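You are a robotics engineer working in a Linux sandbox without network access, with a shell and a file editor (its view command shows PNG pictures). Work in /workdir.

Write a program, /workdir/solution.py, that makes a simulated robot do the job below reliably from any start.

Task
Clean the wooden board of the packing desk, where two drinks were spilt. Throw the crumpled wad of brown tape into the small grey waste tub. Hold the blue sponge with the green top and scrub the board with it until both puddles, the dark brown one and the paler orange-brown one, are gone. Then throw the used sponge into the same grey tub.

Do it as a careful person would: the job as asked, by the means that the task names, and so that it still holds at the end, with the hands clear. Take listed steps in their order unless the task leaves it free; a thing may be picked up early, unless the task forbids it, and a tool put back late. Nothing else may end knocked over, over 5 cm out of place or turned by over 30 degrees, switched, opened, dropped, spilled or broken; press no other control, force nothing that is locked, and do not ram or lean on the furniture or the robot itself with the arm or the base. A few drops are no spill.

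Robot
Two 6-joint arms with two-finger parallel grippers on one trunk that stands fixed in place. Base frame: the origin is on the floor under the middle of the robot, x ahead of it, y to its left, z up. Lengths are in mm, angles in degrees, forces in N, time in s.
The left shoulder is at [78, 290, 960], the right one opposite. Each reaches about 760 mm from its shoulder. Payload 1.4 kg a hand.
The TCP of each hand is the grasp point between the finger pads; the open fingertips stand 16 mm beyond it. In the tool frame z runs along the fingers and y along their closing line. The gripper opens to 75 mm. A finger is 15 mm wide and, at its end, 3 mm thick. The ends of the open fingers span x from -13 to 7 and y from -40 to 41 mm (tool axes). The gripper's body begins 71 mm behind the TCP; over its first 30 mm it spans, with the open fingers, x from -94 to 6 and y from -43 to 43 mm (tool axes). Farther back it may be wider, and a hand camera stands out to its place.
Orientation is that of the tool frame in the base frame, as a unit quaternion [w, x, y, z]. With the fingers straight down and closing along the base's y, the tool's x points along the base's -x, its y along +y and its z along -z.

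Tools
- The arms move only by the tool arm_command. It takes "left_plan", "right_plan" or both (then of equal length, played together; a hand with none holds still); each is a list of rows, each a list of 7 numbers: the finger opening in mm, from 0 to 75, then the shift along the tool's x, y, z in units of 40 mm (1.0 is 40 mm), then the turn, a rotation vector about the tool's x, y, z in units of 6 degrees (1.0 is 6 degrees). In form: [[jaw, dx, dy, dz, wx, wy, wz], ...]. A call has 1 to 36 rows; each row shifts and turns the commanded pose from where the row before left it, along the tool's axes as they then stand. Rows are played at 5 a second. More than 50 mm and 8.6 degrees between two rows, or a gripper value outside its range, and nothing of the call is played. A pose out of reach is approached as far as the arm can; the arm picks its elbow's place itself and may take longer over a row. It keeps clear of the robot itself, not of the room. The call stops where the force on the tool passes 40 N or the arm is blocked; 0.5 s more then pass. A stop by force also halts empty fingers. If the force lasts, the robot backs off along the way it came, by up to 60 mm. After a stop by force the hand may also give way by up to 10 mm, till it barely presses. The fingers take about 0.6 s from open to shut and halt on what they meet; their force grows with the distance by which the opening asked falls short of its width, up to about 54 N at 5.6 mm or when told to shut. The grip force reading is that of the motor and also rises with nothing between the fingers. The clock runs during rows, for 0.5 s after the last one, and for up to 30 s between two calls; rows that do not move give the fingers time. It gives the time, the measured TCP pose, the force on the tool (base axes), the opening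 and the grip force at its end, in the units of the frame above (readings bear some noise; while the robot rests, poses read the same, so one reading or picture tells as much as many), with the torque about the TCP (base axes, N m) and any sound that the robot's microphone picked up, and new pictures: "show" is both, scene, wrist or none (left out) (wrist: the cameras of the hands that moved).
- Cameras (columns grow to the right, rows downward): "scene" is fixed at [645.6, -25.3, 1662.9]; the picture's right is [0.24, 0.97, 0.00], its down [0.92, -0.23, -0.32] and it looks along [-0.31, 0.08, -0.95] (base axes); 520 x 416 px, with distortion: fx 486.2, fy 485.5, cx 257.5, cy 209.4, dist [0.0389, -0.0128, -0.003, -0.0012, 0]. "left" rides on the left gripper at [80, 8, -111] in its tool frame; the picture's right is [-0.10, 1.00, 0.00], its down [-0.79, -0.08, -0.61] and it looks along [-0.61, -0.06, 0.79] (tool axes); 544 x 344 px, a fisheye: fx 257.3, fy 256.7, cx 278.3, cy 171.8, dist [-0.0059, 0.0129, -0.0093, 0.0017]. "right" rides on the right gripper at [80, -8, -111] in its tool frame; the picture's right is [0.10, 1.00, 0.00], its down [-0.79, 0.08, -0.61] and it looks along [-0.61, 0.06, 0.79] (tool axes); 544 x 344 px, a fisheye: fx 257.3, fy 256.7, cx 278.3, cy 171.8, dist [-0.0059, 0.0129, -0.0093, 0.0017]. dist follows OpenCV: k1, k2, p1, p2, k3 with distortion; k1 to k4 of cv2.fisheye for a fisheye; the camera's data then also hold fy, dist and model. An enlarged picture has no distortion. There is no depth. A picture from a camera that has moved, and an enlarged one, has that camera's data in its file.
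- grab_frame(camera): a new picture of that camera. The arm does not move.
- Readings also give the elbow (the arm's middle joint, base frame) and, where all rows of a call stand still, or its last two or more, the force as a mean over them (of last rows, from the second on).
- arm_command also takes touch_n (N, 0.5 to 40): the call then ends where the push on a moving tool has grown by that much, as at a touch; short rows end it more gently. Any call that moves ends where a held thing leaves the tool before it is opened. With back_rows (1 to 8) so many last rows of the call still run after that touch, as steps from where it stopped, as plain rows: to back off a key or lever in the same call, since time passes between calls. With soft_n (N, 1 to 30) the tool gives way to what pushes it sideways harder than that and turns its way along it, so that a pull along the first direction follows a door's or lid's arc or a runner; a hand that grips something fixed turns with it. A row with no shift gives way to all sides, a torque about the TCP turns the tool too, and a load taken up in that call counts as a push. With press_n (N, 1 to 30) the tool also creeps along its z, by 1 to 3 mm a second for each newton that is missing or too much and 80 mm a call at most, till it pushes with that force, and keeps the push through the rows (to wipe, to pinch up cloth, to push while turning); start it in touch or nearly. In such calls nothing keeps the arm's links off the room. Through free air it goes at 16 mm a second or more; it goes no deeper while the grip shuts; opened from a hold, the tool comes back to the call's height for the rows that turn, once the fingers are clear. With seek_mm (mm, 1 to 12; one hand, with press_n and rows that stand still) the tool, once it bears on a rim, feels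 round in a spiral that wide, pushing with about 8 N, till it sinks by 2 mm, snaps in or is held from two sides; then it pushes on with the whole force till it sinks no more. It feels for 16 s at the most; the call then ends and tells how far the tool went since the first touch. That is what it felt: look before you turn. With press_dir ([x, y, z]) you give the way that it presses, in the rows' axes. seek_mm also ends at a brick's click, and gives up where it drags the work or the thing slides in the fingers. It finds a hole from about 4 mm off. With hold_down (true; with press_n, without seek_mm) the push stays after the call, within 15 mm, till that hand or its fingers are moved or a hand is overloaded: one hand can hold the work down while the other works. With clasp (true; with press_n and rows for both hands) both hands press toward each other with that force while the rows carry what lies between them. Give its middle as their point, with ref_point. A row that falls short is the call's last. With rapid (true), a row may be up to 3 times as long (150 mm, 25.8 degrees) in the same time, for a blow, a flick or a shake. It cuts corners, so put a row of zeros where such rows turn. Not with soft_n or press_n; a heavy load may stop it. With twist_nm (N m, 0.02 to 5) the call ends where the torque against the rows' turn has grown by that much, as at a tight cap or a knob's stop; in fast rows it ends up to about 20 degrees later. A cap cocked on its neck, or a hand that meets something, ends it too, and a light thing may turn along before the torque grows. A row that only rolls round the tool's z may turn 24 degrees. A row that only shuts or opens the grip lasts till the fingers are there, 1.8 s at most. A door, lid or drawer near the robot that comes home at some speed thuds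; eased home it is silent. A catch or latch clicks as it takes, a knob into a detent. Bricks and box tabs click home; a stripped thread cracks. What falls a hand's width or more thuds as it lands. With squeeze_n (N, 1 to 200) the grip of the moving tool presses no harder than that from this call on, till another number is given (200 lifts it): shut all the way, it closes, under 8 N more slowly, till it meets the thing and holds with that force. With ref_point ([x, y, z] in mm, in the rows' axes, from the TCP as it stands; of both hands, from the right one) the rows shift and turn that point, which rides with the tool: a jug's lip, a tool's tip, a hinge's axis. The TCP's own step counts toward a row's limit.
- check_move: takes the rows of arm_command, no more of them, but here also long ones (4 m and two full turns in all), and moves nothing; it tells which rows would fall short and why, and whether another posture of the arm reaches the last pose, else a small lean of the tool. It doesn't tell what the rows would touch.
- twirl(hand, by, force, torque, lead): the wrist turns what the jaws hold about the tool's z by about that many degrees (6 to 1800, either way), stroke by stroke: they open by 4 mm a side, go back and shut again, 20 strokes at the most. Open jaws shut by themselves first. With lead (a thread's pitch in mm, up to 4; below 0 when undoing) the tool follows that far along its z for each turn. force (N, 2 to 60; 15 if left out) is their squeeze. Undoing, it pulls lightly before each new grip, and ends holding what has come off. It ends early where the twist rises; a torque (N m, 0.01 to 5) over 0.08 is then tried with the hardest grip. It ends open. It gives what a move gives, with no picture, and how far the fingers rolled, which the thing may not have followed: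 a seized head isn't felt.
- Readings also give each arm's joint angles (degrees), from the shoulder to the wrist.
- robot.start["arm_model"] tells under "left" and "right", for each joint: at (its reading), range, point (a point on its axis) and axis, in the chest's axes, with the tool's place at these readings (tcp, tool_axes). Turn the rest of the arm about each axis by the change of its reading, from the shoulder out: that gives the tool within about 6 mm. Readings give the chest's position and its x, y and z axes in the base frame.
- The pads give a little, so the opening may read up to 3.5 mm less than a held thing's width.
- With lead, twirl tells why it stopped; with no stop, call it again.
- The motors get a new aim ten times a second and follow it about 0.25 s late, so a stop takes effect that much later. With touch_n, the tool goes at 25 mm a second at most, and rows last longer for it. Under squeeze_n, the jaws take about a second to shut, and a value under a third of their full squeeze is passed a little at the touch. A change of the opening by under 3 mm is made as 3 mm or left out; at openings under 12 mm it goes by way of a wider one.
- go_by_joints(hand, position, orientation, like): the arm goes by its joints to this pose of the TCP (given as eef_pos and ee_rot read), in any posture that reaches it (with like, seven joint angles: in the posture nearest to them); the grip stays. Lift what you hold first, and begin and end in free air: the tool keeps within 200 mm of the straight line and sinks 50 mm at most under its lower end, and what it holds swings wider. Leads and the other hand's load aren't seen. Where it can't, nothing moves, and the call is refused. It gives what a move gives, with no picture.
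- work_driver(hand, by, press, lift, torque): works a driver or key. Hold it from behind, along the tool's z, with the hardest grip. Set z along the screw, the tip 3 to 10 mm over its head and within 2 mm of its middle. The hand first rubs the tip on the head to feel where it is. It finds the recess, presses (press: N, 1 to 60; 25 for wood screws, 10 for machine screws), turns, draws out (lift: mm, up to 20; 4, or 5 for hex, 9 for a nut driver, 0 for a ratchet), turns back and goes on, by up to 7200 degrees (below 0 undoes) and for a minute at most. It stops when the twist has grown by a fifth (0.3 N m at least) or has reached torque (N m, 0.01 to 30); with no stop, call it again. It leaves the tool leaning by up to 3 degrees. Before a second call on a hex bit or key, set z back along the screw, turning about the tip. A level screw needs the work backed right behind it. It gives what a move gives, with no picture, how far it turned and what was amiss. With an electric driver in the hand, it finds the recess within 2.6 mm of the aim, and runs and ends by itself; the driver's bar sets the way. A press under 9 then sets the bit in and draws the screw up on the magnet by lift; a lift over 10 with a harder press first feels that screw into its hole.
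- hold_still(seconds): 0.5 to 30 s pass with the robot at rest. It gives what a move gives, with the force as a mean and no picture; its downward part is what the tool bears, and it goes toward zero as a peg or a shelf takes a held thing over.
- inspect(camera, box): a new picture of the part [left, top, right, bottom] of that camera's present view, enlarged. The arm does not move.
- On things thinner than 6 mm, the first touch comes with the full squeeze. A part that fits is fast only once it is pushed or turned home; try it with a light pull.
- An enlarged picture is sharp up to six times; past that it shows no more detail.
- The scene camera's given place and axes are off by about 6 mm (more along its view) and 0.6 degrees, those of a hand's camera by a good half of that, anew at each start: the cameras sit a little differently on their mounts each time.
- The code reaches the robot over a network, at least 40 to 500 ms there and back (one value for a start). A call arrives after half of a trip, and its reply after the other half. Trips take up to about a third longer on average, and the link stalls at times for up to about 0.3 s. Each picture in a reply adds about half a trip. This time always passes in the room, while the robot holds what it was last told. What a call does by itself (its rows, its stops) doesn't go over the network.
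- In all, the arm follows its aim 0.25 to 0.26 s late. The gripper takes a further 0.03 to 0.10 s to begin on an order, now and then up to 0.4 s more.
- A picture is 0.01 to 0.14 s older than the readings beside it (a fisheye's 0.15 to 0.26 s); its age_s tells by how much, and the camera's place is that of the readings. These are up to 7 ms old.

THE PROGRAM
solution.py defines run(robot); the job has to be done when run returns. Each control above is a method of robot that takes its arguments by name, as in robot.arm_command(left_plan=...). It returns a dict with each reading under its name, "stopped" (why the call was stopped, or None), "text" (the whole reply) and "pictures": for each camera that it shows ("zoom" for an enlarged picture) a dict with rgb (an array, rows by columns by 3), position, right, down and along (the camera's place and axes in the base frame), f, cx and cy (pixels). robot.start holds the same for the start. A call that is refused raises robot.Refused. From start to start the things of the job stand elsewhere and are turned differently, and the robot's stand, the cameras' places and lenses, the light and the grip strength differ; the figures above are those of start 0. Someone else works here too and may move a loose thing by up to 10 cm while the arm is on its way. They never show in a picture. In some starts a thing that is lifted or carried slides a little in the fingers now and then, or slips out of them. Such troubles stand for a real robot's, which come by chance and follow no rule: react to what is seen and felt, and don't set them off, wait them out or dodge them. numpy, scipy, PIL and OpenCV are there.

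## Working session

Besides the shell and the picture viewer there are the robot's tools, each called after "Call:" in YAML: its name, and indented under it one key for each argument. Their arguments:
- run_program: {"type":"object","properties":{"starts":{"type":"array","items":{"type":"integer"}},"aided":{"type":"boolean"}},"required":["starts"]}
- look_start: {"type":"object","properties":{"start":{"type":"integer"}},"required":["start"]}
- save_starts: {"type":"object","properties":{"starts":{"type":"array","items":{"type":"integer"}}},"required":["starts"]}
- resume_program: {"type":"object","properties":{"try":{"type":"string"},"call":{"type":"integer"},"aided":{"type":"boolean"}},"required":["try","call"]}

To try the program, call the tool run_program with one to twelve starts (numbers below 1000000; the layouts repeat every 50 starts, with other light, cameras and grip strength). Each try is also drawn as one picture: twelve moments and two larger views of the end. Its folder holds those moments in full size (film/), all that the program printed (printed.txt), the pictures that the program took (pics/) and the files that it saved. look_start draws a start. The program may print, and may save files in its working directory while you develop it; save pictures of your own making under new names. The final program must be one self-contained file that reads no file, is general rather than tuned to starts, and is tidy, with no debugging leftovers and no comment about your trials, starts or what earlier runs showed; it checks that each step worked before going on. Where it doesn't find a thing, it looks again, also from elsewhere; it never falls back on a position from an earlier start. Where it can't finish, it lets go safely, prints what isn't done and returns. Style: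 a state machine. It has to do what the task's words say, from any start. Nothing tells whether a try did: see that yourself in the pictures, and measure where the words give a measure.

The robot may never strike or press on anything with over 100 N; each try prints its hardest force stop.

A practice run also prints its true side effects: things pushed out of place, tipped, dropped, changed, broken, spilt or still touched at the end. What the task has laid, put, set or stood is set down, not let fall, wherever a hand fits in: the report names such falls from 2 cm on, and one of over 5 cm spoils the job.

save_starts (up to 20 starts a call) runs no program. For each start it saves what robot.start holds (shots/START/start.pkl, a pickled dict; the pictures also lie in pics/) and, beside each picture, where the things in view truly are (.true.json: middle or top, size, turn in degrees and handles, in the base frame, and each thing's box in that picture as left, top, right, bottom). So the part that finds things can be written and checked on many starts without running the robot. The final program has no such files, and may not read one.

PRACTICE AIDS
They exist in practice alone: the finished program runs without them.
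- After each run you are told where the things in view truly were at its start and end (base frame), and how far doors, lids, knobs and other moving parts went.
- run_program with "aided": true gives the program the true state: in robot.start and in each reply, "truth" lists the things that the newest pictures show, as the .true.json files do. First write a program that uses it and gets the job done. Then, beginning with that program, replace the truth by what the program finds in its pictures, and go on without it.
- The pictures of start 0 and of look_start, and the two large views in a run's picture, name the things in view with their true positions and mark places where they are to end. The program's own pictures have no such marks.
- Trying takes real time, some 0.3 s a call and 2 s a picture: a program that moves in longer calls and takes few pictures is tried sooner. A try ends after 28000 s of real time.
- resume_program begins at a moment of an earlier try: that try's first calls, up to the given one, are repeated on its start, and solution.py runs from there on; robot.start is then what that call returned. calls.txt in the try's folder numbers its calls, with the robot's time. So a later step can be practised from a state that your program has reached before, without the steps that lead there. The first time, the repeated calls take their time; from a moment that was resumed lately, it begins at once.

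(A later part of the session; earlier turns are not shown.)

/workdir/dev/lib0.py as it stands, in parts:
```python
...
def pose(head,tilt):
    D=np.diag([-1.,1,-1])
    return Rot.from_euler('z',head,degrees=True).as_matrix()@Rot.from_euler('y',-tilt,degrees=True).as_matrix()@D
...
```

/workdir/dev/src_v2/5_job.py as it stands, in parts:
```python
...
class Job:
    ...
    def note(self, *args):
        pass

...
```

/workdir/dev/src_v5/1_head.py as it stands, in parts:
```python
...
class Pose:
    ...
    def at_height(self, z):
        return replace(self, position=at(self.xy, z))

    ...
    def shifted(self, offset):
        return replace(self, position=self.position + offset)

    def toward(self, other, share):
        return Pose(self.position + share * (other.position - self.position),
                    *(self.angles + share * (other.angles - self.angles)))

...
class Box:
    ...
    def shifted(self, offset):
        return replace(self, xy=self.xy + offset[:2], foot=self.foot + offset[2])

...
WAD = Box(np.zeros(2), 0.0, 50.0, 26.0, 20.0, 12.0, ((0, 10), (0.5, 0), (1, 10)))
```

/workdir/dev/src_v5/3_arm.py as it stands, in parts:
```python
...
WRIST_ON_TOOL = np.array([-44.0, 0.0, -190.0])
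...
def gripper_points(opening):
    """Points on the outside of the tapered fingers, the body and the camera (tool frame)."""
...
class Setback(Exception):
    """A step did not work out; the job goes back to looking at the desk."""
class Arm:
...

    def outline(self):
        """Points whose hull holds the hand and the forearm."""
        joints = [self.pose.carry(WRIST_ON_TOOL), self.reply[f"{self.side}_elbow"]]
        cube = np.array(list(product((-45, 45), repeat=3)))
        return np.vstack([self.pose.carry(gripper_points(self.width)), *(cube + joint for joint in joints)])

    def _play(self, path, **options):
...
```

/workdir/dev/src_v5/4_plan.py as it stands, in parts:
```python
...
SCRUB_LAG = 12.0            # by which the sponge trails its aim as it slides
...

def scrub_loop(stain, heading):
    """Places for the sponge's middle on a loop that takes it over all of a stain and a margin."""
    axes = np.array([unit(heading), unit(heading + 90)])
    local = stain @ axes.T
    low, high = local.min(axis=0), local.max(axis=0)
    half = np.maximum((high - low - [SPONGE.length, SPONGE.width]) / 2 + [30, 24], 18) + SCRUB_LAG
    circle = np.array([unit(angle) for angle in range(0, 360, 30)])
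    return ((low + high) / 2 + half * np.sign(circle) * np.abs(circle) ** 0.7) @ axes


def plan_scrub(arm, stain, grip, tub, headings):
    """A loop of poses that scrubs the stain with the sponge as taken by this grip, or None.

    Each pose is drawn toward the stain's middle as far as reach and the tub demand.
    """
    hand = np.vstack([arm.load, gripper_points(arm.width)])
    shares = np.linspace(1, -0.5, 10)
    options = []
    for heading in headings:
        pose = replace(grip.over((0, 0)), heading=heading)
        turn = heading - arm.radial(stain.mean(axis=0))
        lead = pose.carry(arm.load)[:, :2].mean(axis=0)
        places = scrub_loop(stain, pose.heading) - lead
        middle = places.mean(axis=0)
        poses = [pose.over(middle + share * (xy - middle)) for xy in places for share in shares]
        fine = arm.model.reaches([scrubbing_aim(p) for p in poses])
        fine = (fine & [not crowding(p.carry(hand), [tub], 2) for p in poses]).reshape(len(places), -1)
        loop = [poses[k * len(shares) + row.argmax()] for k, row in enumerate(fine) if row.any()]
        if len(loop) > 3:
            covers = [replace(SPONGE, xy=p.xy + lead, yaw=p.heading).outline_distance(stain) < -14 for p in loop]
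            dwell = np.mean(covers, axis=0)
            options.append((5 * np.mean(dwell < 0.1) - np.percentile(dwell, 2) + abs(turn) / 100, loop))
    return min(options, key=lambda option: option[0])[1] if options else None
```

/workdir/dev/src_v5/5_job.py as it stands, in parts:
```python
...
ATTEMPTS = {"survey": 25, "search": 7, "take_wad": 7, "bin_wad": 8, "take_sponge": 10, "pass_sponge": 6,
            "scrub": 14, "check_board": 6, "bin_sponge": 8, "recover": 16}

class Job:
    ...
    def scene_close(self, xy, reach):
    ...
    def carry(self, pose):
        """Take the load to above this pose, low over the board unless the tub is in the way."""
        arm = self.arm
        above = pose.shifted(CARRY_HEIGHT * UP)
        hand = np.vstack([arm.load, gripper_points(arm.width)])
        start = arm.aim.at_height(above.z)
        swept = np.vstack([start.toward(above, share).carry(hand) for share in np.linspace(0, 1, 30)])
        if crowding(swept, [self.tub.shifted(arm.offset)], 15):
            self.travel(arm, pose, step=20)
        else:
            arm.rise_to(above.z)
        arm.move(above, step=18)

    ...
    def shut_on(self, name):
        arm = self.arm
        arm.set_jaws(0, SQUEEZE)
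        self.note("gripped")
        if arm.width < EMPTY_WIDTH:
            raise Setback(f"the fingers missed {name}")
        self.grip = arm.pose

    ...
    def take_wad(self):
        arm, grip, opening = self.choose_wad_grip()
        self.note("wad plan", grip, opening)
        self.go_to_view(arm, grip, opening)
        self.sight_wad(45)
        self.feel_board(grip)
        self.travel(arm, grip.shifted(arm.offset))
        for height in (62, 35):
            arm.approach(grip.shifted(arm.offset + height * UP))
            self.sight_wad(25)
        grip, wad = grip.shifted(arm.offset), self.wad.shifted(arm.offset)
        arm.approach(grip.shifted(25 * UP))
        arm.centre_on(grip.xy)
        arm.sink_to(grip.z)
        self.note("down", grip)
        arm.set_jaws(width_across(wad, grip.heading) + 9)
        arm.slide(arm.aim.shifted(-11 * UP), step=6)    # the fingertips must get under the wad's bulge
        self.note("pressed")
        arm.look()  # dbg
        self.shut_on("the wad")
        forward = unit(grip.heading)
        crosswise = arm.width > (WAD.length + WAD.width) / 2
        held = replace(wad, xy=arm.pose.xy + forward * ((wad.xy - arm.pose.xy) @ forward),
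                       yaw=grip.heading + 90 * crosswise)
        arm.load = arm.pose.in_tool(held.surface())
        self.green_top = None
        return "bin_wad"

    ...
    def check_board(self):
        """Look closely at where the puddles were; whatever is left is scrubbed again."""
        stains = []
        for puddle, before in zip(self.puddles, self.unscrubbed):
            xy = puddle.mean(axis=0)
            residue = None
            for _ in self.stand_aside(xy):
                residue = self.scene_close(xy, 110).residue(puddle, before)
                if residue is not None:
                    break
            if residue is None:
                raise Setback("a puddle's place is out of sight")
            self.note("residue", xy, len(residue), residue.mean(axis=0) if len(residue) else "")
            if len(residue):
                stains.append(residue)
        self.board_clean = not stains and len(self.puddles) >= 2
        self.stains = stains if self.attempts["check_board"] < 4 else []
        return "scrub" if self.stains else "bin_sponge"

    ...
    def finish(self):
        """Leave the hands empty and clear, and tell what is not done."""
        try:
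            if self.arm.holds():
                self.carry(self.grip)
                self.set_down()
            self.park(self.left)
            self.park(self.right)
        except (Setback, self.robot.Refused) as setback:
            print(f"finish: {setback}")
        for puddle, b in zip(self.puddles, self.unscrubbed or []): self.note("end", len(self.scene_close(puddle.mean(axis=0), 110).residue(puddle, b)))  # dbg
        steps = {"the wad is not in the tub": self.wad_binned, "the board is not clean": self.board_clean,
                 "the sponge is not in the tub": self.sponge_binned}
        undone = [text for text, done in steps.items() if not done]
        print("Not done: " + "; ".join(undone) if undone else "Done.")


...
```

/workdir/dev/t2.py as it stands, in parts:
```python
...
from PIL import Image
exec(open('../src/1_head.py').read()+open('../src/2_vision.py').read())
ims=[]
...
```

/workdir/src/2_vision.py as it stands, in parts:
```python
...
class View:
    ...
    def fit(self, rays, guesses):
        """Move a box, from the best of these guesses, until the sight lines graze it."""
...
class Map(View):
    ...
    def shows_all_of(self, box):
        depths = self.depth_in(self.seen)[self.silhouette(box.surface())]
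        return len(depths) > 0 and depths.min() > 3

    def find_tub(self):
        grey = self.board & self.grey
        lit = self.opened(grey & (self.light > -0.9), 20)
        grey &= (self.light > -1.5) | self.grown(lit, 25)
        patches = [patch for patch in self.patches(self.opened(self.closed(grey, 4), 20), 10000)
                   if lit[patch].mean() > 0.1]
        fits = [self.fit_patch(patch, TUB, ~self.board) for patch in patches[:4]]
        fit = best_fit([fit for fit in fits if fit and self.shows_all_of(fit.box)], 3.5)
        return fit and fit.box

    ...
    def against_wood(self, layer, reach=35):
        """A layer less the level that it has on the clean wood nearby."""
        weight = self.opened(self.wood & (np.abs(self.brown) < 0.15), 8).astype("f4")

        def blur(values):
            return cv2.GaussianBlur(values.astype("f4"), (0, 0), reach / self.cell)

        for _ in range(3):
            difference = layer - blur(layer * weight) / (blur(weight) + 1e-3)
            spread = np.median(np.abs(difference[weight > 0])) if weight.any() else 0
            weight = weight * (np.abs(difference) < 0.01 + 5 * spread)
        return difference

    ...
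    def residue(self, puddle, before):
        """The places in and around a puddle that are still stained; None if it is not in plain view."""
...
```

```bash
cd /workdir && python3 - <<'E'
def sub(p,old,new):
    s=open(p).read(); assert s.count(old)==1,(p,old,s.count(old)); open(p,'w').write(s.replace(old,new))
sub('src/2_vision.py','if fit and self.shows_all_of(fit.box)], 3.5)','if fit and self.shows_all_of(fit.box)], 4.2)')
sub('src/3_arm.py','''        """Points whose hull holds the hand and the forearm."""
        joints = [self.pose.carry(WRIST_ON_TOOL), self.reply[f"{self.side}_elbow"]]
        cube = np.array(list(product((-45, 45), repeat=3)))
        return np.vstack([self.pose.carry(gripper_points(self.width)), *(cube + joint for joint in joints)])
''','''        """Points whose hull holds the load, the hand and the forearm, as the scene camera sees them."""
        joints = [self.pose.carry(WRIST_ON_TOOL), self.reply[f"{self.side}_elbow"]]
        cube = np.array(list(product((-45, 45), repeat=3)))
        return np.vstack([self.pose.carry(self.hand()), *(cube + joint for joint in joints)]) - self.offset
''')
sub('src/3_arm.py','''    def outline(self):
''','''    def hand(self):
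        """Points on the gripper and its load (tool frame)."""
        return np.vstack([self.load, gripper_points(self.width)])

    def outline(self):
''')
sub('src/4_plan.py','''    hand = np.vstack([arm.load, gripper_points(arm.width)])
    shares''','''    hand = arm.hand()
    shares''')
sub('src/5_job.py','''        hand = np.vstack([arm.load, gripper_points(arm.width)])
        start = arm.aim.at_height(above.z)
        swept = np.vstack([start.toward(above, share).carry(hand) for share in np.linspace(0, 1, 30)])
''','''        start = arm.aim.at_height(above.z)
        swept = np.vstack([start.toward(above, share).carry(arm.hand()) for share in np.linspace(0, 1, 30)])
''')
sub('src/4_plan.py','def scrub_loop(stain, heading):','def scrub_loop(stain, heading, margin):')
sub('src/4_plan.py','/ 2 + [30, 24], 18) + SCRUB_LAG','/ 2 + [30, 24], 18) + SCRUB_LAG + margin')
sub('src/4_plan.py','def plan_scrub(arm, stain, grip, tub, headings):','def plan_scrub(arm, stain, grip, tub, headings, margin):')
sub('src/4_plan.py','scrub_loop(stain, pose.heading) - lead','scrub_loop(stain, heading, margin) - lead')
sub('src/5_job.py','''        for _ in range(3):
            loop = plan_scrub(arm, stain + arm.offset[:2], self.grip, self.tub.shifted(arm.offset), headings)
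''','''        margin = min(7 * self.attempts["check_board"], 14)      # what was missed gets a wider loop
        for _ in range(3):
            loop = plan_scrub(arm, stain + arm.offset[:2], self.grip, self.tub.shifted(arm.offset), headings, margin)
''')
sub('src/5_job.py','if self.attempts["check_board"] < 4 else []','if self.attempts["check_board"] < 6 else []')
sub('src/5_job.py','"scrub": 14, "check_board": 6,','"scrub": 20, "check_board": 9,')
sub('src/5_job.py','''        self.shut_on("the wad")
''','''        self.shut_on("the wad")
        if arm.width < 0.75 * WAD.width and self.attempts["take_wad"] < 3:
            raise Setback("the fingers have only the edge of the wad")
''')
sub('src/5_job.py','''self.note("end", len(self.scene_close(puddle.mean(axis=0), 110).residue(puddle, b)))''','''r = self.scene_close(puddle.mean(axis=0), 110).residue(puddle, b); self.note("end", 9999 if r is None else len(r))''')
E
sh dev/build.sh
```

```text
(no output)
```

Call:
run_program:
  starts: [37,35,7,26,39,9,10,11,12,13,14,15]
  aided: true

```text
start 37: the program ran to its end; ended at 289 s after 146 calls; force stops 0; side effects: none; picture: runs/027_start37/film.png
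truly, at the start (base frame, mm): tape wad middle [535.0, -111.0, 760.0], turned -68.0 degrees; desk waste tub middle [598.0, -15.0, 780.0], turned 126.0 degrees; sponge middle [429.0, 172.0, 766.0]; near dust flap of the y-series carton middle [348.0, 383.0, 867.0], turned to 142.0 degrees (shut 0.0, open 150.0); y-series carton tuck flap middle [471.0, 417.0, 957.0], turned to 18.0 degrees (shut 4.0, open 90.0); y-series carton lid middle [472.0, 416.0, 904.0], turned to 100.0 degrees (shut 0.0, open 175.0); lot k pouch middle [528.0, 350.0, 772.0]; lot k pouch middle [527.0, 349.0, 763.0]; lot k pouch middle [526.0, 347.0, 754.0]; tuck-top y-series carton middle [431.0, 460.0, 801.0], turned -47.0 degrees; protective film middle [632.0, 243.0, 756.0], its own corners [[551.0, 204.0, 756.0], [604.0, 159.0, 756.0], [707.0, 277.0, 756.0], [655.0, 323.0, 756.0]], 100% lying open; filmed phone screen middle [629.0, 241.0, 754.0], turned -41.0 degrees
truly, at the end (base frame, mm): tape wad middle [609.0, 7.0, 761.0], turned -59.0 degrees; desk waste tub middle [598.0, -15.0, 780.0], turned 126.0 degrees; sponge middle [588.0, -20.0, 780.0]; near dust flap of the y-series carton middle [348.0, 383.0, 867.0], turned to 142.0 degrees (shut 0.0, open 150.0); y-series carton tuck flap middle [471.0, 417.0, 957.0], turned to 18.0 degrees (shut 4.0, open 90.0); y-series carton lid middle [472.0, 416.0, 904.0], turned to 100.0 degrees (shut 0.0, open 175.0); tuck-top y-series carton middle [431.0, 460.0, 801.0], turned -47.0 degrees; ink pad middle [283.0, 523.0, 756.0], turned -45.0 degrees; lot k pouch middle [528.0, 350.0, 772.0]; lot k pouch middle [527.0, 349.0, 763.0]; lot k pouch middle [526.0, 347.0, 754.0]
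truly, parts that move: near dust flap of the y-series carton turns from 0 (shut) to 150 (open) degrees: 142 at the start, 142 to 142 on the way, 142 at the end; y-series carton tuck flap turns from 4 (shut) to 90 (open) degrees: 18 at the start, 18 to 18 on the way, 18 at the end; y-series carton lid turns from 0 (shut) to 175 (open) degrees: 100 at the start, 100 to 100 on the way, 100 at the end; far dust flap of the y-series carton turns from 0 (shut) to 150 (open) degrees: 142 at the start, 142 to 142 on the way, 142 at the end; tester switch turns from -12 (shut) to 12 (open) degrees: -12 at the start, -12 to -12 on the way, -12 at the end; test key slides from 0 (shut) to 2 (open) mm: -0 at the start, -0 to -0 on the way, -0 at the end; contact bar turns from 0 (shut) to 110 (open) degrees: 110 at the start, 110 to 110 on the way, 110 at the end
Done.

start 35: the program ran to its end; ended at 277 s after 142 calls; force stops 0; side effects: none; picture: runs/027_start35/film.png
truly, at the start (base frame, mm): tape wad middle [485.0, 6.0, 760.0], turned 20.0 degrees; desk waste tub middle [552.0, 71.0, 780.0], turned 45.0 degrees; sponge middle [404.0, 246.0, 766.0]; near dust flap of the y-series carton middle [277.0, 454.0, 867.0], turned to 142.0 degrees (shut 0.0, open 150.0); y-series carton tuck flap middle [400.0, 488.0, 957.0], turned to 18.0 degrees (shut 4.0, open 90.0); y-series carton lid middle [402.0, 486.0, 904.0], turned to 100.0 degrees (shut 0.0, open 175.0); lot k pouch middle [457.0, 420.0, 772.0]; protective film middle [561.0, 314.0, 756.0], its own corners [[481.0, 275.0, 756.0], [533.0, 229.0, 756.0], [636.0, 348.0, 756.0], [584.0, 394.0, 756.0]], 100% lying open; filmed phone screen middle [558.0, 311.0, 754.0], turned -41.0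 degrees; lot k pouch middle [456.0, 420.0, 763.0]; lot k pouch middle [455.0, 418.0, 754.0]; bare phone screen middle [620.0, 246.0, 754.0], turned -48.0 degrees; silicone work mat middle [633.0, 251.0, 751.0], turned -44.0 degrees; tuck-top y-series carton middle [360.0, 530.0, 801.0], turned -47.0 degrees
truly, at the end (base frame, mm): tape wad middle [578.0, 86.0, 761.0], turned 156.0 degrees; desk waste tub middle [552.0, 71.0, 780.0], turned 45.0 degrees; sponge middle [547.0, 73.0, 777.0]; y-series carton tuck flap middle [400.0, 488.0, 957.0], turned to 18.0 degrees (shut 4.0, open 90.0); near dust flap of the y-series carton middle [277.0, 454.0, 867.0], turned to 142.0 degrees (shut 0.0, open 150.0); y-series carton lid middle [402.0, 486.0, 904.0], turned to 100.0 degrees (shut 0.0, open 175.0); tuck-top y-series carton middle [360.0, 530.0, 801.0], turned -47.0 degrees; lot k pouch middle [457.0, 420.0, 772.0]; lot k pouch middle [456.0, 420.0, 763.0]; lot k pouch middle [455.0, 418.0, 754.0]; ink pad middle [212.0, 594.0, 756.0], turned -45.0 degrees; rubber stamp middle [276.0, 658.0, 789.0], turned -45.0 degrees; protective film middle [561.0, 314.0, 756.0], its own corners [[481.0, 275.0, 756.0], [533.0, 229.0, 756.0], [636.0, 348.0, 756.0], [584.0, 394.0, 756.0]], 100% lying open; filmed phone screen middle [558.0, 311.0, 754.0], turned -41.0 degrees; bare phone screen middle [620.0, 246.0, 754.0], turned -48.0 degrees
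truly, parts that move: near dust flap of the y-series carton turns from 0 (shut) to 150 (open) degrees: 142 at the start, 142 to 142 on the way, 142 at the end; y-series carton tuck flap turns from 4 (shut) to 90 (open) degrees: 18 at the start, 18 to 18 on the way, 18 at the end; y-series carton lid turns from 0 (shut) to 175 (open) degrees: 100 at the start, 100 to 100 on the way, 100 at the end; far dust flap of the y-series carton turns from 0 (shut) to 150 (open) degrees: 142 at the start, 142 to 142 on the way, 142 at the end; tester switch turns from -12 (shut) to 12 (open) degrees: -12 at the start, -12 to -12 on the way, -12 at the end; contact bar turns from 0 (shut) to 110 (open) degrees: 110 at the start, 110 to 110 on the way, 110 at the end
Done.

start 7: the program ran to its end; ended at 241 s after 114 calls; force stops 0; side effects: none; picture: runs/027_start7/film.png
truly, at the start (base frame, mm): tape wad middle [419.0, -34.0, 760.0], turned -156.0 degrees; desk waste tub middle [543.0, 45.0, 780.0], turned 132.0 degrees; sponge middle [387.0, 218.0, 766.0]; near dust flap of the y-series carton middle [277.0, 454.0, 867.0], turned to 142.0 degrees (shut 0.0, open 150.0); y-series carton tuck flap middle [401.0, 487.0, 957.0], turned to 18.0 degrees (shut 4.0, open 90.0); y-series carton lid middle [402.0, 486.0, 904.0], turned to 100.0 degrees (shut 0.0, open 175.0); lot k pouch middle [458.0, 420.0, 772.0]; protective film middle [561.0, 313.0, 756.0], its own corners [[481.0, 274.0, 756.0], [533.0, 229.0, 756.0], [636.0, 348.0, 756.0], [584.0, 393.0, 756.0]], 100% lying open; filmed phone screen middle [559.0, 311.0, 754.0], turned -41.0 degrees; lot k pouch middle [457.0, 420.0, 763.0]; lot k pouch middle [455.0, 417.0, 754.0];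 bare phone screen middle [620.0, 245.0, 754.0], turned -48.0 degrees; silicone work mat middle [633.0, 251.0, 751.0], turned -44.0 degrees; tuck-top y-series carton middle [361.0, 530.0, 801.0], turned -47.0 degrees
truly, at the end (base frame, mm): tape wad middle [533.0, 40.0, 765.0], turned -151.0 degrees; desk waste tub middle [543.0, 45.0, 780.0], turned 132.0 degrees; sponge middle [538.0, 57.0, 785.0]; y-series carton tuck flap middle [401.0, 487.0, 957.0], turned to 18.0 degrees (shut 4.0, open 90.0); near dust flap of the y-series carton middle [277.0, 454.0, 867.0], turned to 142.0 degrees (shut 0.0, open 150.0); y-series carton lid middle [402.0, 486.0, 904.0], turned to 100.0 degrees (shut 0.0, open 175.0); tuck-top y-series carton middle [361.0, 530.0, 801.0], turned -47.0 degrees; far dust flap of the y-series carton middle [443.0, 608.0, 867.0], turned to 142.0 degrees (shut 0.0, open 150.0); lot k pouch middle [458.0, 420.0, 772.0]; lot k pouch middle [457.0, 420.0, 763.0]; lot k pouch middle [455.0, 417.0, 754.0]; ink pad middle [212.0, 594.0, 756.0], turned -45.0 degrees; rubber stamp middle [276.0, 658.0, 789.0], turned -45.0 degrees; protective film middle [561.0, 313.0, 756.0], its own corners [[481.0, 274.0, 756.0], [533.0, 229.0, 756.0], [636.0, 348.0, 756.0], [584.0, 393.0, 756.0]], 100% lying open; filmed phone screen middle [559.0, 311.0, 754.0], turned -41.0 degrees
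truly, parts that move: near dust flap of the y-series carton turns from 0 (shut) to 150 (open) degrees: 142 at the start, 142 to 142 on the way, 142 at the end; y-series carton tuck flap turns from 4 (shut) to 90 (open) degrees: 18 at the start, 18 to 18 on the way, 18 at the end; y-series carton lid turns from 0 (shut) to 175 (open) degrees: 100 at the start, 100 to 100 on the way, 100 at the end; far dust flap of the y-series carton turns from 0 (shut) to 150 (open) degrees: 142 at the start, 142 to 142 on the way, 142 at the end; tester switch turns from -12 (shut) to 12 (open) degrees: -12 at the start, -12 to -12 on the way, -12 at the end; contact bar turns from 0 (shut) to 110 (open) degrees: 110 at the start, 110 to 110 on the way, 110 at the end
Done.

start 26: the program ran to its end; ended at 316 s after 148 calls; force stops 0; side effects: none; picture: runs/027_start26/film.png
truly, at the start (base frame, mm): tape wad middle [456.0, 1.0, 760.0], turned 26.0 degrees; desk waste tub middle [568.0, 21.0, 780.0], turned -133.0 degrees; sponge middle [371.0, 205.0, 766.0]; near dust flap of the y-series carton middle [313.0, 419.0, 867.0], turned to 142.0 degrees (shut 0.0, open 150.0); y-series carton tuck flap middle [436.0, 452.0, 957.0], turned to 18.0 degrees (shut 4.0, open 90.0); y-series carton lid middle [437.0, 451.0, 904.0], turned to 100.0 degrees (shut 0.0, open 175.0); lot k pouch middle [493.0, 385.0, 772.0]; lot k pouch middle [492.0, 384.0, 763.0]; lot k pouch middle [490.0, 382.0, 754.0]; tuck-top y-series carton middle [396.0, 495.0, 801.0], turned -47.0 degrees; protective film middle [597.0, 278.0, 756.0], its own corners [[516.0, 239.0, 756.0], [568.0, 194.0, 756.0], [672.0, 313.0, 756.0], [620.0, 358.0, 756.0]], 100% lying open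; filmed phone screen middle [594.0, 276.0, 754.0], turned -41.0 degrees
truly, at the end (base frame, mm): tape wad middle [613.0, 33.0, 765.0], turned -42.0 degrees; desk waste tub middle [564.0, 31.0, 780.0], turned -130.0 degrees; sponge middle [553.0, 31.0, 777.0]; y-series carton tuck flap middle [436.0, 452.0, 957.0], turned to 18.0 degrees (shut 4.0, open 90.0); near dust flap of the y-series carton middle [313.0, 419.0, 867.0], turned to 142.0 degrees (shut 0.0, open 150.0); y-series carton lid middle [437.0, 451.0, 904.0], turned to 100.0 degrees (shut 0.0, open 175.0); tuck-top y-series carton middle [396.0, 495.0, 801.0], turned -47.0 degrees; far dust flap of the y-series carton middle [478.0, 573.0, 867.0], turned to 142.0 degrees (shut 0.0, open 150.0); ink pad middle [247.0, 559.0, 756.0], turned -45.0 degrees; lot k pouch middle [493.0, 385.0, 772.0]; lot k pouch middle [492.0, 384.0, 763.0]; lot k pouch middle [490.0, 382.0, 754.0]; rubber stamp middle [311.0, 622.0, 789.0], turned -45.0 degrees; protective film middle [597.0, 278.0, 756.0], its own corners [[516.0, 239.0, 756.0], [568.0, 194.0, 756.0], [672.0, 313.0, 756.0], [620.0, 358.0, 756.0]], 100% lying open; filmed phone screen middle [594.0, 276.0, 754.0], turned -41.0 degrees; batch card middle [396.0, 707.0, 750.0], turned -45.0 degrees
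truly, parts that move: near dust flap of the y-series carton turns from 0 (shut) to 150 (open) degrees: 142 at the start, 142 to 142 on the way, 142 at the end; y-series carton tuck flap turns from 4 (shut) to 90 (open) degrees: 18 at the start, 18 to 18 on the way, 18 at the end; y-series carton lid turns from 0 (shut) to 175 (open) degrees: 100 at the start, 100 to 100 on the way, 100 at the end; far dust flap of the y-series carton turns from 0 (shut) to 150 (open) degrees: 142 at the start, 142 to 142 on the way, 142 at the end; contact bar turns from 0 (shut) to 110 (open) degrees: 110 at the start, 110 to 110 on the way, 110 at the end; tester switch turns from -12 (shut) to 12 (open) degrees: -12 at the start, -12 to -12 on the way, -12 at the end
Done.

start 39: the program ran to its end; ended at 232 s after 119 calls; force stops 0; side effects: none; picture: runs/027_start39/film.png
truly, at the start (base frame, mm): tape wad middle [463.0, -42.0, 760.0], turned 100.0 degrees; desk waste tub middle [577.0, -8.0, 780.0], turned 48.0 degrees; sponge middle [414.0, 156.0, 766.0]; near dust flap of the y-series carton middle [277.0, 383.0, 867.0], turned to 142.0 degrees (shut 0.0, open 150.0); y-series carton tuck flap middle [401.0, 417.0, 957.0], turned to 18.0 degrees (shut 4.0, open 90.0); y-series carton lid middle [402.0, 415.0, 904.0], turned to 100.0 degrees (shut 0.0, open 175.0); lot k pouch middle [458.0, 350.0, 772.0]; lot k pouch middle [457.0, 349.0, 763.0]; lot k pouch middle [455.0, 347.0, 754.0]; protective film middle [561.0, 243.0, 756.0], its own corners [[481.0, 204.0, 756.0], [533.0, 158.0, 756.0], [636.0, 277.0, 756.0], [584.0, 323.0, 756.0]], 100% lying open; filmed phone screen middle [559.0, 240.0, 754.0], turned -41.0 degrees;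 tuck-top y-series carton middle [361.0, 460.0, 801.0], turned -47.0 degrees; bare phone screen middle [620.0, 175.0, 754.0], turned -48.0 degrees; silicone work mat middle [633.0, 180.0, 751.0], turned -44.0 degrees; far dust flap of the y-series carton middle [443.0, 537.0, 867.0], turned to 142.0 degrees (shut 0.0, open 150.0)
truly, at the end (base frame, mm): tape wad middle [609.0, 7.0, 765.0], turned -28.0 degrees; desk waste tub middle [577.0, -9.0, 780.0], turned 48.0 degrees; sponge middle [573.0, -14.0, 778.0]; y-series carton tuck flap middle [401.0, 417.0, 957.0], turned to 18.0 degrees (shut 4.0, open 90.0); near dust flap of the y-series carton middle [277.0, 383.0, 867.0], turned to 142.0 degrees (shut 0.0, open 150.0); y-series carton lid middle [402.0, 415.0, 904.0], turned to 100.0 degrees (shut 0.0, open 175.0); tuck-top y-series carton middle [361.0, 460.0, 801.0], turned -47.0 degrees; far dust flap of the y-series carton middle [443.0, 537.0, 867.0], turned to 142.0 degrees (shut 0.0, open 150.0); lot k pouch middle [458.0, 350.0, 772.0]; lot k pouch middle [457.0, 349.0, 763.0]; ink pad middle [212.0, 523.0, 756.0], turned -45.0 degrees; lot k pouch middle [455.0, 347.0, 754.0]; rubber stamp middle [276.0, 587.0, 789.0], turned -45.0 degrees; batch card middle [361.0, 672.0, 750.0], turned -45.0 degrees; protective film middle [561.0, 243.0, 756.0], its own corners [[481.0, 204.0, 756.0], [533.0, 158.0, 756.0], [636.0, 277.0, 756.0], [584.0, 323.0, 756.0]], 100% lying open; filmed phone screen middle [559.0, 240.0, 754.0], turned -41.0 degrees
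truly, parts that move: near dust flap of the y-series carton turns from 0 (shut) to 150 (open) degrees: 142 at the start, 142 to 142 on the way, 142 at the end; y-series carton tuck flap turns from 4 (shut) to 90 (open) degrees: 18 at the start, 18 to 18 on the way, 18 at the end; y-series carton lid turns from 0 (shut) to 175 (open) degrees: 100 at the start, 100 to 100 on the way, 100 at the end; far dust flap of the y-series carton turns from 0 (shut) to 150 (open) degrees: 142 at the start, 142 to 142 on the way, 142 at the end; contact bar turns from 0 (shut) to 110 (open) degrees: 110 at the start, 110 to 110 on the way, 110 at the end; tester switch turns from -12 (shut) to 12 (open) degrees: -12 at the start, -12 to -12 on the way, -12 at the end
Done.

start 9: the program ran to its end; ended at 405 s after 182 calls; force stops 0; side effects: none; picture: runs/027_start9/film.png
truly, at the start (base frame, mm): tape wad middle [587.0, -118.0, 760.0], turned -159.0 degrees; desk waste tub middle [621.0, 27.0, 780.0], turned -52.0 degrees; sponge middle [562.0, 154.0, 766.0]; near dust flap of the y-series carton middle [383.0, 419.0, 867.0], turned to 142.0 degrees (shut 0.0, open 150.0); y-series carton tuck flap middle [507.0, 452.0, 957.0], turned to 18.0 degrees (shut 4.0, open 90.0); y-series carton lid middle [508.0, 451.0, 904.0], turned to 100.0 degrees (shut 0.0, open 175.0); lot k pouch middle [563.0, 385.0, 772.0]; lot k pouch middle [562.0, 384.0, 763.0]; lot k pouch middle [561.0, 382.0, 754.0]
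truly, at the end (base frame, mm): tape wad middle [658.0, 15.0, 764.0], turned -148.0 degrees; desk waste tub middle [621.0, 27.0, 780.0], turned -52.0 degrees; sponge middle [621.0, 45.0, 770.0]; near dust flap of the y-series carton middle [383.0, 419.0, 867.0], turned to 142.0 degrees (shut 0.0, open 150.0); y-series carton tuck flap middle [507.0, 452.0, 957.0], turned to 18.0 degrees (shut 4.0, open 90.0); y-series carton lid middle [508.0, 451.0, 904.0], turned to 100.0 degrees (shut 0.0, open 175.0); tuck-top y-series carton middle [466.0, 495.0, 801.0], turned -47.0 degrees; ink pad middle [318.0, 559.0, 756.0], turned -45.0 degrees; far dust flap of the y-series carton middle [548.0, 573.0, 867.0], turned to 142.0 degrees (shut 0.0, open 150.0); rubber stamp middle [382.0, 622.0, 789.0], turned -45.0 degrees; lot k pouch middle [563.0, 385.0, 772.0]; lot k pouch middle [562.0, 384.0, 763.0]; lot k pouch middle [561.0, 382.0, 754.0]
truly, parts that move: near dust flap of the y-series carton turns from 0 (shut) to 150 (open) degrees: 142 at the start, 142 to 142 on the way, 142 at the end; y-series carton tuck flap turns from 4 (shut) to 90 (open) degrees: 18 at the start, 18 to 18 on the way, 18 at the end; y-series carton lid turns from 0 (shut) to 175 (open) degrees: 100 at the start, 100 to 100 on the way, 100 at the end; far dust flap of the y-series carton turns from 0 (shut) to 150 (open) degrees: 142 at the start, 142 to 142 on the way, 142 at the end; contact bar turns from 0 (shut) to 110 (open) degrees: 110 at the start, 110 to 110 on the way, 110 at the end; tester switch turns from -12 (shut) to 12 (open) degrees: -12 at the start, -12 to -12 on the way, -12 at the end; test key slides from 0 (shut) to 2 (open) mm: -0 at the start, -0 to -0 on the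 way, -0 at the end
Done.

start 10: the program ran to its end; ended at 298 s after 146 calls; force stops 0; side effects: none; picture: runs/027_start10/film.png
truly, at the start (base frame, mm): tape wad middle [471.0, -29.0, 760.0], turned -146.0 degrees; desk waste tub middle [542.0, 55.0, 780.0], turned 51.0 degrees; sponge middle [462.0, 187.0, 766.0]; near dust flap of the y-series carton middle [277.0, 454.0, 867.0], turned to 142.0 degrees (shut 0.0, open 150.0); y-series carton tuck flap middle [400.0, 488.0, 957.0], turned to 18.0 degrees (shut 4.0, open 90.0); y-series carton lid middle [402.0, 486.0, 904.0], turned to 100.0 degrees (shut 0.0, open 175.0); lot k pouch middle [457.0, 420.0, 772.0]; lot k pouch middle [456.0, 420.0, 763.0]; lot k pouch middle [455.0, 418.0, 754.0]; protective film middle [561.0, 314.0, 756.0], its own corners [[481.0, 275.0, 756.0], [533.0, 229.0, 756.0], [636.0, 348.0, 756.0], [584.0, 394.0, 756.0]], 100% lying open; filmed phone screen middle [558.0, 311.0, 754.0], turned -41.0 degrees; tuck-top y-series carton middle [360.0, 530.0, 801.0], turned -47.0 degrees; bare phone screen middle [620.0, 246.0, 754.0], turned -48.0 degrees; silicone work mat middle [633.0, 251.0, 751.0], turned -44.0 degrees
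truly, at the end (base frame, mm): tape wad middle [534.0, 37.0, 765.0], turned -146.0 degrees; desk waste tub middle [542.0, 56.0, 780.0], turned 51.0 degrees; sponge middle [539.0, 66.0, 783.0]; y-series carton tuck flap middle [400.0, 488.0, 957.0], turned to 18.0 degrees (shut 4.0, open 90.0); near dust flap of the y-series carton middle [277.0, 454.0, 867.0], turned to 142.0 degrees (shut 0.0, open 150.0); y-series carton lid middle [402.0, 486.0, 904.0], turned to 100.0 degrees (shut 0.0, open 175.0); tuck-top y-series carton middle [360.0, 530.0, 801.0], turned -47.0 degrees; lot k pouch middle [457.0, 420.0, 772.0]; lot k pouch middle [456.0, 420.0, 763.0]; lot k pouch middle [455.0, 418.0, 754.0]; protective film middle [561.0, 314.0, 756.0], its own corners [[481.0, 275.0, 756.0], [533.0, 229.0, 756.0], [636.0, 348.0, 756.0], [584.0, 394.0, 756.0]], 100% lying open; filmed phone screen middle [558.0, 311.0, 754.0], turned -41.0 degrees; bare phone screen middle [620.0, 246.0, 754.0], turned -48.0 degrees
truly, parts that move: near dust flap of the y-series carton turns from 0 (shut) to 150 (open) degrees: 142 at the start, 142 to 142 on the way, 142 at the end; y-series carton tuck flap turns from 4 (shut) to 90 (open) degrees: 18 at the start, 18 to 18 on the way, 18 at the end; y-series carton lid turns from 0 (shut) to 175 (open) degrees: 100 at the start, 100 to 100 on the way, 100 at the end; far dust flap of the y-series carton turns from 0 (shut) to 150 (open) degrees: 142 at the start, 142 to 142 on the way, 142 at the end; tester switch turns from -12 (shut) to 12 (open) degrees: -12 at the start, -12 to -12 on the way, -12 at the end; contact bar turns from 0 (shut) to 110 (open) degrees: 110 at the start, 110 to 110 on the way, 110 at the end
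Done.

start 11: the program ran to its end; ended at 352 s after 172 calls; force stops 0; side effects: none; picture: runs/027_start11/film.png
truly, at the start (base frame, mm): tape wad middle [512.0, -11.0, 760.0], turned 101.0 degrees; desk waste tub middle [595.0, 90.0, 780.0], turned -55.0 degrees; sponge middle [504.0, 210.0, 766.0]; near dust flap of the y-series carton middle [348.0, 454.0, 867.0], turned to 142.0 degrees (shut 0.0, open 150.0); y-series carton tuck flap middle [471.0, 487.0, 957.0], turned to 18.0 degrees (shut 4.0, open 90.0); y-series carton lid middle [473.0, 486.0, 904.0], turned to 100.0 degrees (shut 0.0, open 175.0); lot k pouch middle [528.0, 420.0, 772.0]; lot k pouch middle [527.0, 420.0, 763.0]; lot k pouch middle [526.0, 417.0, 754.0]; tuck-top y-series carton middle [431.0, 530.0, 801.0], turned -47.0 degrees; protective film middle [632.0, 313.0, 756.0], its own corners [[552.0, 274.0, 756.0], [604.0, 229.0, 756.0], [707.0, 348.0, 756.0], [655.0, 393.0, 756.0]], 100% lying open; filmed phone screen middle [629.0, 311.0, 754.0], turned -41.0 degrees
truly, at the end (base frame, mm): desk waste tub middle [596.0, 91.0, 780.0], turned -55.0 degrees; sponge middle [597.0, 92.0, 781.0]; near dust flap of the y-series carton middle [348.0, 454.0, 867.0], turned to 142.0 degrees (shut 0.0, open 150.0); y-series carton tuck flap middle [471.0, 487.0, 957.0], turned to 18.0 degrees (shut 4.0, open 90.0); y-series carton lid middle [473.0, 486.0, 904.0], turned to 100.0 degrees (shut 0.0, open 175.0); tuck-top y-series carton middle [431.0, 530.0, 801.0], turned -47.0 degrees; ink pad middle [283.0, 594.0, 756.0], turned -45.0 degrees; lot k pouch middle [528.0, 420.0, 772.0]; far dust flap of the y-series carton middle [513.0, 608.0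, 867.0], turned to 142.0 degrees (shut 0.0, open 150.0); lot k pouch middle [527.0, 420.0, 763.0]; lot k pouch middle [526.0, 417.0, 754.0]; rubber stamp middle [346.0, 658.0, 789.0], turned -45.0 degrees; protective film middle [632.0, 313.0, 756.0], its own corners [[552.0, 274.0, 756.0], [604.0, 229.0, 756.0], [707.0, 348.0, 756.0], [655.0, 393.0, 756.0]], 100% lying open; filmed phone screen middle [629.0, 311.0, 754.0], turned -41.0 degrees
truly, parts that move: near dust flap of the y-series carton turns from 0 (shut) to 150 (open) degrees: 142 at the start, 142 to 142 on the way, 142 at the end; y-series carton tuck flap turns from 4 (shut) to 90 (open) degrees: 18 at the start, 18 to 18 on the way, 18 at the end; y-series carton lid turns from 0 (shut) to 175 (open) degrees: 100 at the start, 100 to 100 on the way, 100 at the end; far dust flap of the y-series carton turns from 0 (shut) to 150 (open) degrees: 142 at the start, 142 to 142 on the way, 142 at the end; contact bar turns from 0 (shut) to 110 (open) degrees: 110 at the start, 110 to 110 on the way, 110 at the end; tester switch turns from -12 (shut) to 12 (open) degrees: -12 at the start, -12 to -12 on the way, -12 at the end; test key slides from 0 (shut) to 2 (open) mm: -0 at the start, -0 to -0 on the way, -0 at the end
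Done.

start 12: the program ran to its end; ended at 237 s after 119 calls; force stops 0; side effects: none; picture: runs/027_start12/film.png
truly, at the start (base frame, mm): tape wad middle [481.0, -75.0, 760.0], turned -119.0 degrees; desk waste tub middle [623.0, 21.0, 780.0], turned -131.0 degrees; sponge middle [447.0, 191.0, 766.0]; near dust flap of the y-series carton middle [313.0, 419.0, 867.0], turned to 142.0 degrees (shut 0.0, open 150.0); y-series carton tuck flap middle [436.0, 452.0, 957.0], turned to 18.0 degrees (shut 4.0, open 90.0); y-series carton lid middle [437.0, 451.0, 904.0], turned to 100.0 degrees (shut 0.0, open 175.0); lot k pouch middle [493.0, 385.0, 772.0]; lot k pouch middle [492.0, 384.0, 763.0]; lot k pouch middle [490.0, 382.0, 754.0]; protective film middle [597.0, 278.0, 756.0], its own corners [[516.0, 239.0, 756.0], [568.0, 194.0, 756.0], [672.0, 313.0, 756.0], [620.0, 358.0, 756.0]], 100% lying open; filmed phone screen middle [594.0, 276.0, 754.0], turned -41.0 degrees; tuck-top y-series carton middle [396.0, 495.0, 801.0], turned -47.0 degrees; bare phone screen middle [655.0, 210.0, 754.0], turned -48.0 degrees
truly, at the end (base frame, mm): tape wad middle [612.0, 3.0, 765.0], turned -137.0 degrees; desk waste tub middle [624.0, 21.0, 780.0], turned -131.0 degrees; sponge middle [628.0, 31.0, 783.0]; near dust flap of the y-series carton middle [313.0, 419.0, 867.0], turned to 142.0 degrees (shut 0.0, open 150.0); y-series carton tuck flap middle [436.0, 452.0, 957.0], turned to 18.0 degrees (shut 4.0, open 90.0); y-series carton lid middle [437.0, 451.0, 904.0], turned to 100.0 degrees (shut 0.0, open 175.0); tuck-top y-series carton middle [396.0, 495.0, 801.0], turned -47.0 degrees; far dust flap of the y-series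 carton middle [478.0, 573.0, 867.0], turned to 142.0 degrees (shut 0.0, open 150.0); lot k pouch middle [493.0, 385.0, 772.0]; ink pad middle [247.0, 559.0, 756.0], turned -45.0 degrees; lot k pouch middle [492.0, 384.0, 763.0]; lot k pouch middle [490.0, 382.0, 754.0]; rubber stamp middle [311.0, 622.0, 789.0], turned -45.0 degrees; protective film middle [597.0, 278.0, 756.0], its own corners [[516.0, 239.0, 756.0], [568.0, 194.0, 756.0], [672.0, 313.0, 756.0], [620.0, 358.0, 756.0]], 100% lying open; filmed phone screen middle [594.0, 276.0, 754.0], turned -41.0 degrees; batch card middle [396.0, 707.0, 750.0], turned -45.0 degrees
truly, parts that move: near dust flap of the y-series carton turns from 0 (shut) to 150 (open) degrees: 142 at the start, 142 to 142 on the way, 142 at the end; y-series carton tuck flap turns from 4 (shut) to 90 (open) degrees: 18 at the start, 18 to 18 on the way, 18 at the end; y-series carton lid turns from 0 (shut) to 175 (open) degrees: 100 at the start, 100 to 100 on the way, 100 at the end; far dust flap of the y-series carton turns from 0 (shut) to 150 (open) degrees: 142 at the start, 142 to 142 on the way, 142 at the end; contact bar turns from 0 (shut) to 110 (open) degrees: 110 at the start, 110 to 110 on the way, 110 at the end; tester switch turns from -12 (shut) to 12 (open) degrees: -12 at the start, -12 to -12 on the way, -12 at the end
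Done.

start 13: the program ran to its end; ended at 388 s after 177 calls; force stops 0; side effects: none; picture: runs/027_start13/film.png
truly, at the start (base frame, mm): tape wad middle [463.0, -49.0, 760.0], turned -165.0 degrees; desk waste tub middle [565.0, 59.0, 780.0], turned 129.0 degrees; sponge middle [346.0, 208.0, 766.0]; near dust flap of the y-series carton middle [277.0, 454.0, 867.0], turned to 142.0 degrees (shut 0.0, open 150.0); y-series carton tuck flap middle [400.0, 488.0, 957.0], turned to 18.0 degrees (shut 4.0, open 90.0); y-series carton lid middle [402.0, 486.0, 904.0], turned to 100.0 degrees (shut 0.0, open 175.0); lot k pouch middle [457.0, 420.0, 772.0]; lot k pouch middle [456.0, 420.0, 763.0]; lot k pouch middle [455.0, 418.0, 754.0]; protective film middle [561.0, 314.0, 756.0], its own corners [[481.0, 275.0, 756.0], [533.0, 229.0, 756.0], [636.0, 348.0, 756.0], [584.0, 394.0, 756.0]], 100% lying open; filmed phone screen middle [558.0, 311.0, 754.0], turned -41.0 degrees; bare phone screen middle [620.0, 246.0, 754.0], turned -48.0 degrees; tuck-top y-series carton middle [360.0, 530.0, 801.0], turned -47.0 degrees
truly, at the end (base frame, mm): tape wad middle [565.0, 30.0, 761.0], turned -176.0 degrees; desk waste tub middle [576.0, 65.0, 780.0], turned 139.0 degrees; sponge middle [565.0, 61.0, 779.0]; y-series carton tuck flap middle [400.0, 488.0, 957.0], turned to 18.0 degrees (shut 4.0, open 90.0); near dust flap of the y-series carton middle [277.0, 454.0, 867.0], turned to 142.0 degrees (shut 0.0, open 150.0); y-series carton lid middle [402.0, 486.0, 904.0], turned to 100.0 degrees (shut 0.0, open 175.0); tuck-top y-series carton middle [360.0, 530.0, 801.0], turned -47.0 degrees; lot k pouch middle [457.0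, 420.0, 772.0]; lot k pouch middle [456.0, 420.0, 763.0]; lot k pouch middle [455.0, 418.0, 754.0]; protective film middle [561.0, 314.0, 756.0], its own corners [[481.0, 275.0, 756.0], [533.0, 229.0, 756.0], [636.0, 349.0, 756.0], [584.0, 394.0, 756.0]], 100% lying open; filmed phone screen middle [559.0, 312.0, 754.0], turned -41.0 degrees
truly, parts that move: near dust flap of the y-series carton turns from 0 (shut) to 150 (open) degrees: 142 at the start, 142 to 142 on the way, 142 at the end; y-series carton tuck flap turns from 4 (shut) to 90 (open) degrees: 18 at the start, 18 to 18 on the way, 18 at the end; y-series carton lid turns from 0 (shut) to 175 (open) degrees: 100 at the start, 100 to 100 on the way, 100 at the end; far dust flap of the y-series carton turns from 0 (shut) to 150 (open) degrees: 142 at the start, 142 to 142 on the way, 142 at the end; contact bar turns from 0 (shut) to 110 (open) degrees: 110 at the start, 110 to 110 on the way, 110 at the end; tester switch turns from -12 (shut) to 12 (open) degrees: -12 at the start, -12 to -12 on the way, -12 at the end
Done.

start 14: the program ran to its end; ended at 299 s after 147 calls; force stops 0; side effects: none; picture: runs/027_start14/film.png
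truly, at the start (base frame, mm): tape wad middle [466.0, -29.0, 760.0], turned 66.0 degrees; desk waste tub middle [622.0, 28.0, 780.0], turned 43.0 degrees; sponge middle [481.0, 142.0, 766.0]; near dust flap of the y-series carton middle [312.0, 419.0, 867.0], turned to 142.0 degrees (shut 0.0, open 150.0); y-series carton tuck flap middle [436.0, 452.0, 957.0], turned to 18.0 degrees (shut 4.0, open 90.0); y-series carton lid middle [437.0, 451.0, 904.0], turned to 100.0 degrees (shut 0.0, open 175.0); lot k pouch middle [493.0, 385.0, 772.0]; lot k pouch middle [492.0, 384.0, 763.0]
truly, at the end (base frame, mm): tape wad middle [669.0, 23.0, 765.0], turned -56.0 degrees; desk waste tub middle [622.0, 28.0, 780.0], turned 43.0 degrees; sponge middle [623.0, 30.0, 779.0]; near dust flap of the y-series carton middle [312.0, 419.0, 867.0], turned to 142.0 degrees (shut 0.0, open 150.0); y-series carton tuck flap middle [436.0, 452.0, 957.0], turned to 18.0 degrees (shut 4.0, open 90.0); y-series carton lid middle [437.0, 451.0, 904.0], turned to 100.0 degrees (shut 0.0, open 175.0); tuck-top y-series carton middle [396.0, 495.0, 801.0], turned -47.0 degrees; lot k pouch middle [493.0, 385.0, 772.0]; lot k pouch middle [492.0, 384.0, 763.0]; lot k pouch middle [490.0, 382.0, 754.0]; protective film middle [597.0, 278.0, 756.0], its own corners [[516.0, 239.0, 756.0], [568.0, 194.0, 756.0], [672.0, 313.0, 756.0], [619.0, 358.0, 756.0]], 100% lying open; filmed phone screen middle [594.0, 276.0, 754.0], turned -41.0 degrees
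truly, parts that move: near dust flap of the y-series carton turns from 0 (shut) to 150 (open) degrees: 142 at the start, 142 to 142 on the way, 142 at the end; y-series carton tuck flap turns from 4 (shut) to 90 (open) degrees: 18 at the start, 18 to 18 on the way, 18 at the end; y-series carton lid turns from 0 (shut) to 175 (open) degrees: 100 at the start, 100 to 100 on the way, 100 at the end; far dust flap of the y-series carton turns from 0 (shut) to 150 (open) degrees: 142 at the start, 142 to 142 on the way, 142 at the end; contact bar turns from 0 (shut) to 110 (open) degrees: 110 at the start, 110 to 110 on the way, 110 at the end; tester switch turns from -12 (shut) to 12 (open) degrees: -12 at the start, -12 to -12 on the way, -12 at the end; test key slides from 0 (shut) to 2 (open) mm: -0 at the start, -0 to -0 on the way, -0 at the end
Done.

start 15: the program ran to its end; ended at 290 s after 139 calls; force stops 0; side effects: none; picture: runs/027_start15/film.png
truly, at the start (base frame, mm): tape wad middle [500.0, -118.0, 760.0], turned -80.0 degrees; desk waste tub middle [532.0, 18.0, 780.0], turned 129.0 degrees; sponge middle [370.0, 162.0, 766.0]; near dust flap of the y-series carton middle [277.0, 383.0, 867.0], turned to 142.0 degrees (shut 0.0, open 150.0); y-series carton tuck flap middle [400.0, 417.0, 957.0], turned to 18.0 degrees (shut 4.0, open 90.0); y-series carton lid middle [402.0, 416.0, 904.0], turned to 100.0 degrees (shut 0.0, open 175.0); lot k pouch middle [457.0, 350.0, 772.0]; lot k pouch middle [456.0, 349.0, 763.0]; lot k pouch middle [455.0, 347.0, 754.0]; protective film middle [561.0, 243.0, 756.0], its own corners [[481.0, 204.0, 756.0], [533.0, 158.0, 756.0], [636.0, 277.0, 756.0], [584.0, 323.0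, 756.0]], 100% lying open; filmed phone screen middle [559.0, 241.0, 754.0], turned -41.0 degrees; bare phone screen middle [620.0, 175.0, 754.0], turned -48.0 degrees; tuck-top y-series carton middle [360.0, 460.0, 801.0], turned -47.0 degrees
truly, at the end (base frame, mm): desk waste tub middle [532.0, 18.0, 780.0], turned 129.0 degrees; sponge middle [530.0, 11.0, 783.0]; y-series carton tuck flap middle [400.0, 417.0, 957.0], turned to 18.0 degrees (shut 4.0, open 90.0); near dust flap of the y-series carton middle [277.0, 383.0, 867.0], turned to 142.0 degrees (shut 0.0, open 150.0); y-series carton lid middle [402.0, 416.0, 904.0], turned to 100.0 degrees (shut 0.0, open 175.0); tuck-top y-series carton middle [360.0, 460.0, 801.0], turned -47.0 degrees; far dust flap of the y-series carton middle [442.0, 538.0, 867.0], turned to 142.0 degrees (shut 0.0, open 150.0); lot k pouch middle [457.0, 350.0, 772.0]; lot k pouch middle [456.0, 349.0, 763.0]; ink pad middle [212.0, 523.0, 756.0], turned -45.0 degrees; lot k pouch middle [455.0, 347.0, 754.0]; protective film middle [561.0, 243.0, 756.0], its own corners [[481.0, 204.0, 756.0], [533.0, 158.0, 756.0], [636.0, 277.0, 756.0], [584.0, 323.0, 756.0]], 100% lying open; filmed phone screen middle [559.0, 241.0, 754.0], turned -41.0 degrees; kitchen scale tare button middle [628.0, 495.0, 769.0], slid to -0.0 (shut 0.0, open 2.0)
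truly, parts that move: near dust flap of the y-series carton turns from 0 (shut) to 150 (open) degrees: 142 at the start, 142 to 142 on the way, 142 at the end; y-series carton tuck flap turns from 4 (shut) to 90 (open) degrees: 18 at the start, 18 to 18 on the way, 18 at the end; y-series carton lid turns from 0 (shut) to 175 (open) degrees: 100 at the start, 100 to 100 on the way, 100 at the end; far dust flap of the y-series carton turns from 0 (shut) to 150 (open) degrees: 142 at the start, 142 to 142 on the way, 142 at the end; contact bar turns from 0 (shut) to 110 (open) degrees: 110 at the start, 110 to 110 on the way, 110 at the end; kitchen scale tare button slides from 0 (shut) to 2 (open) mm: -0 at the start, -0 to -0 on the way, -0 at the end
Done.
```

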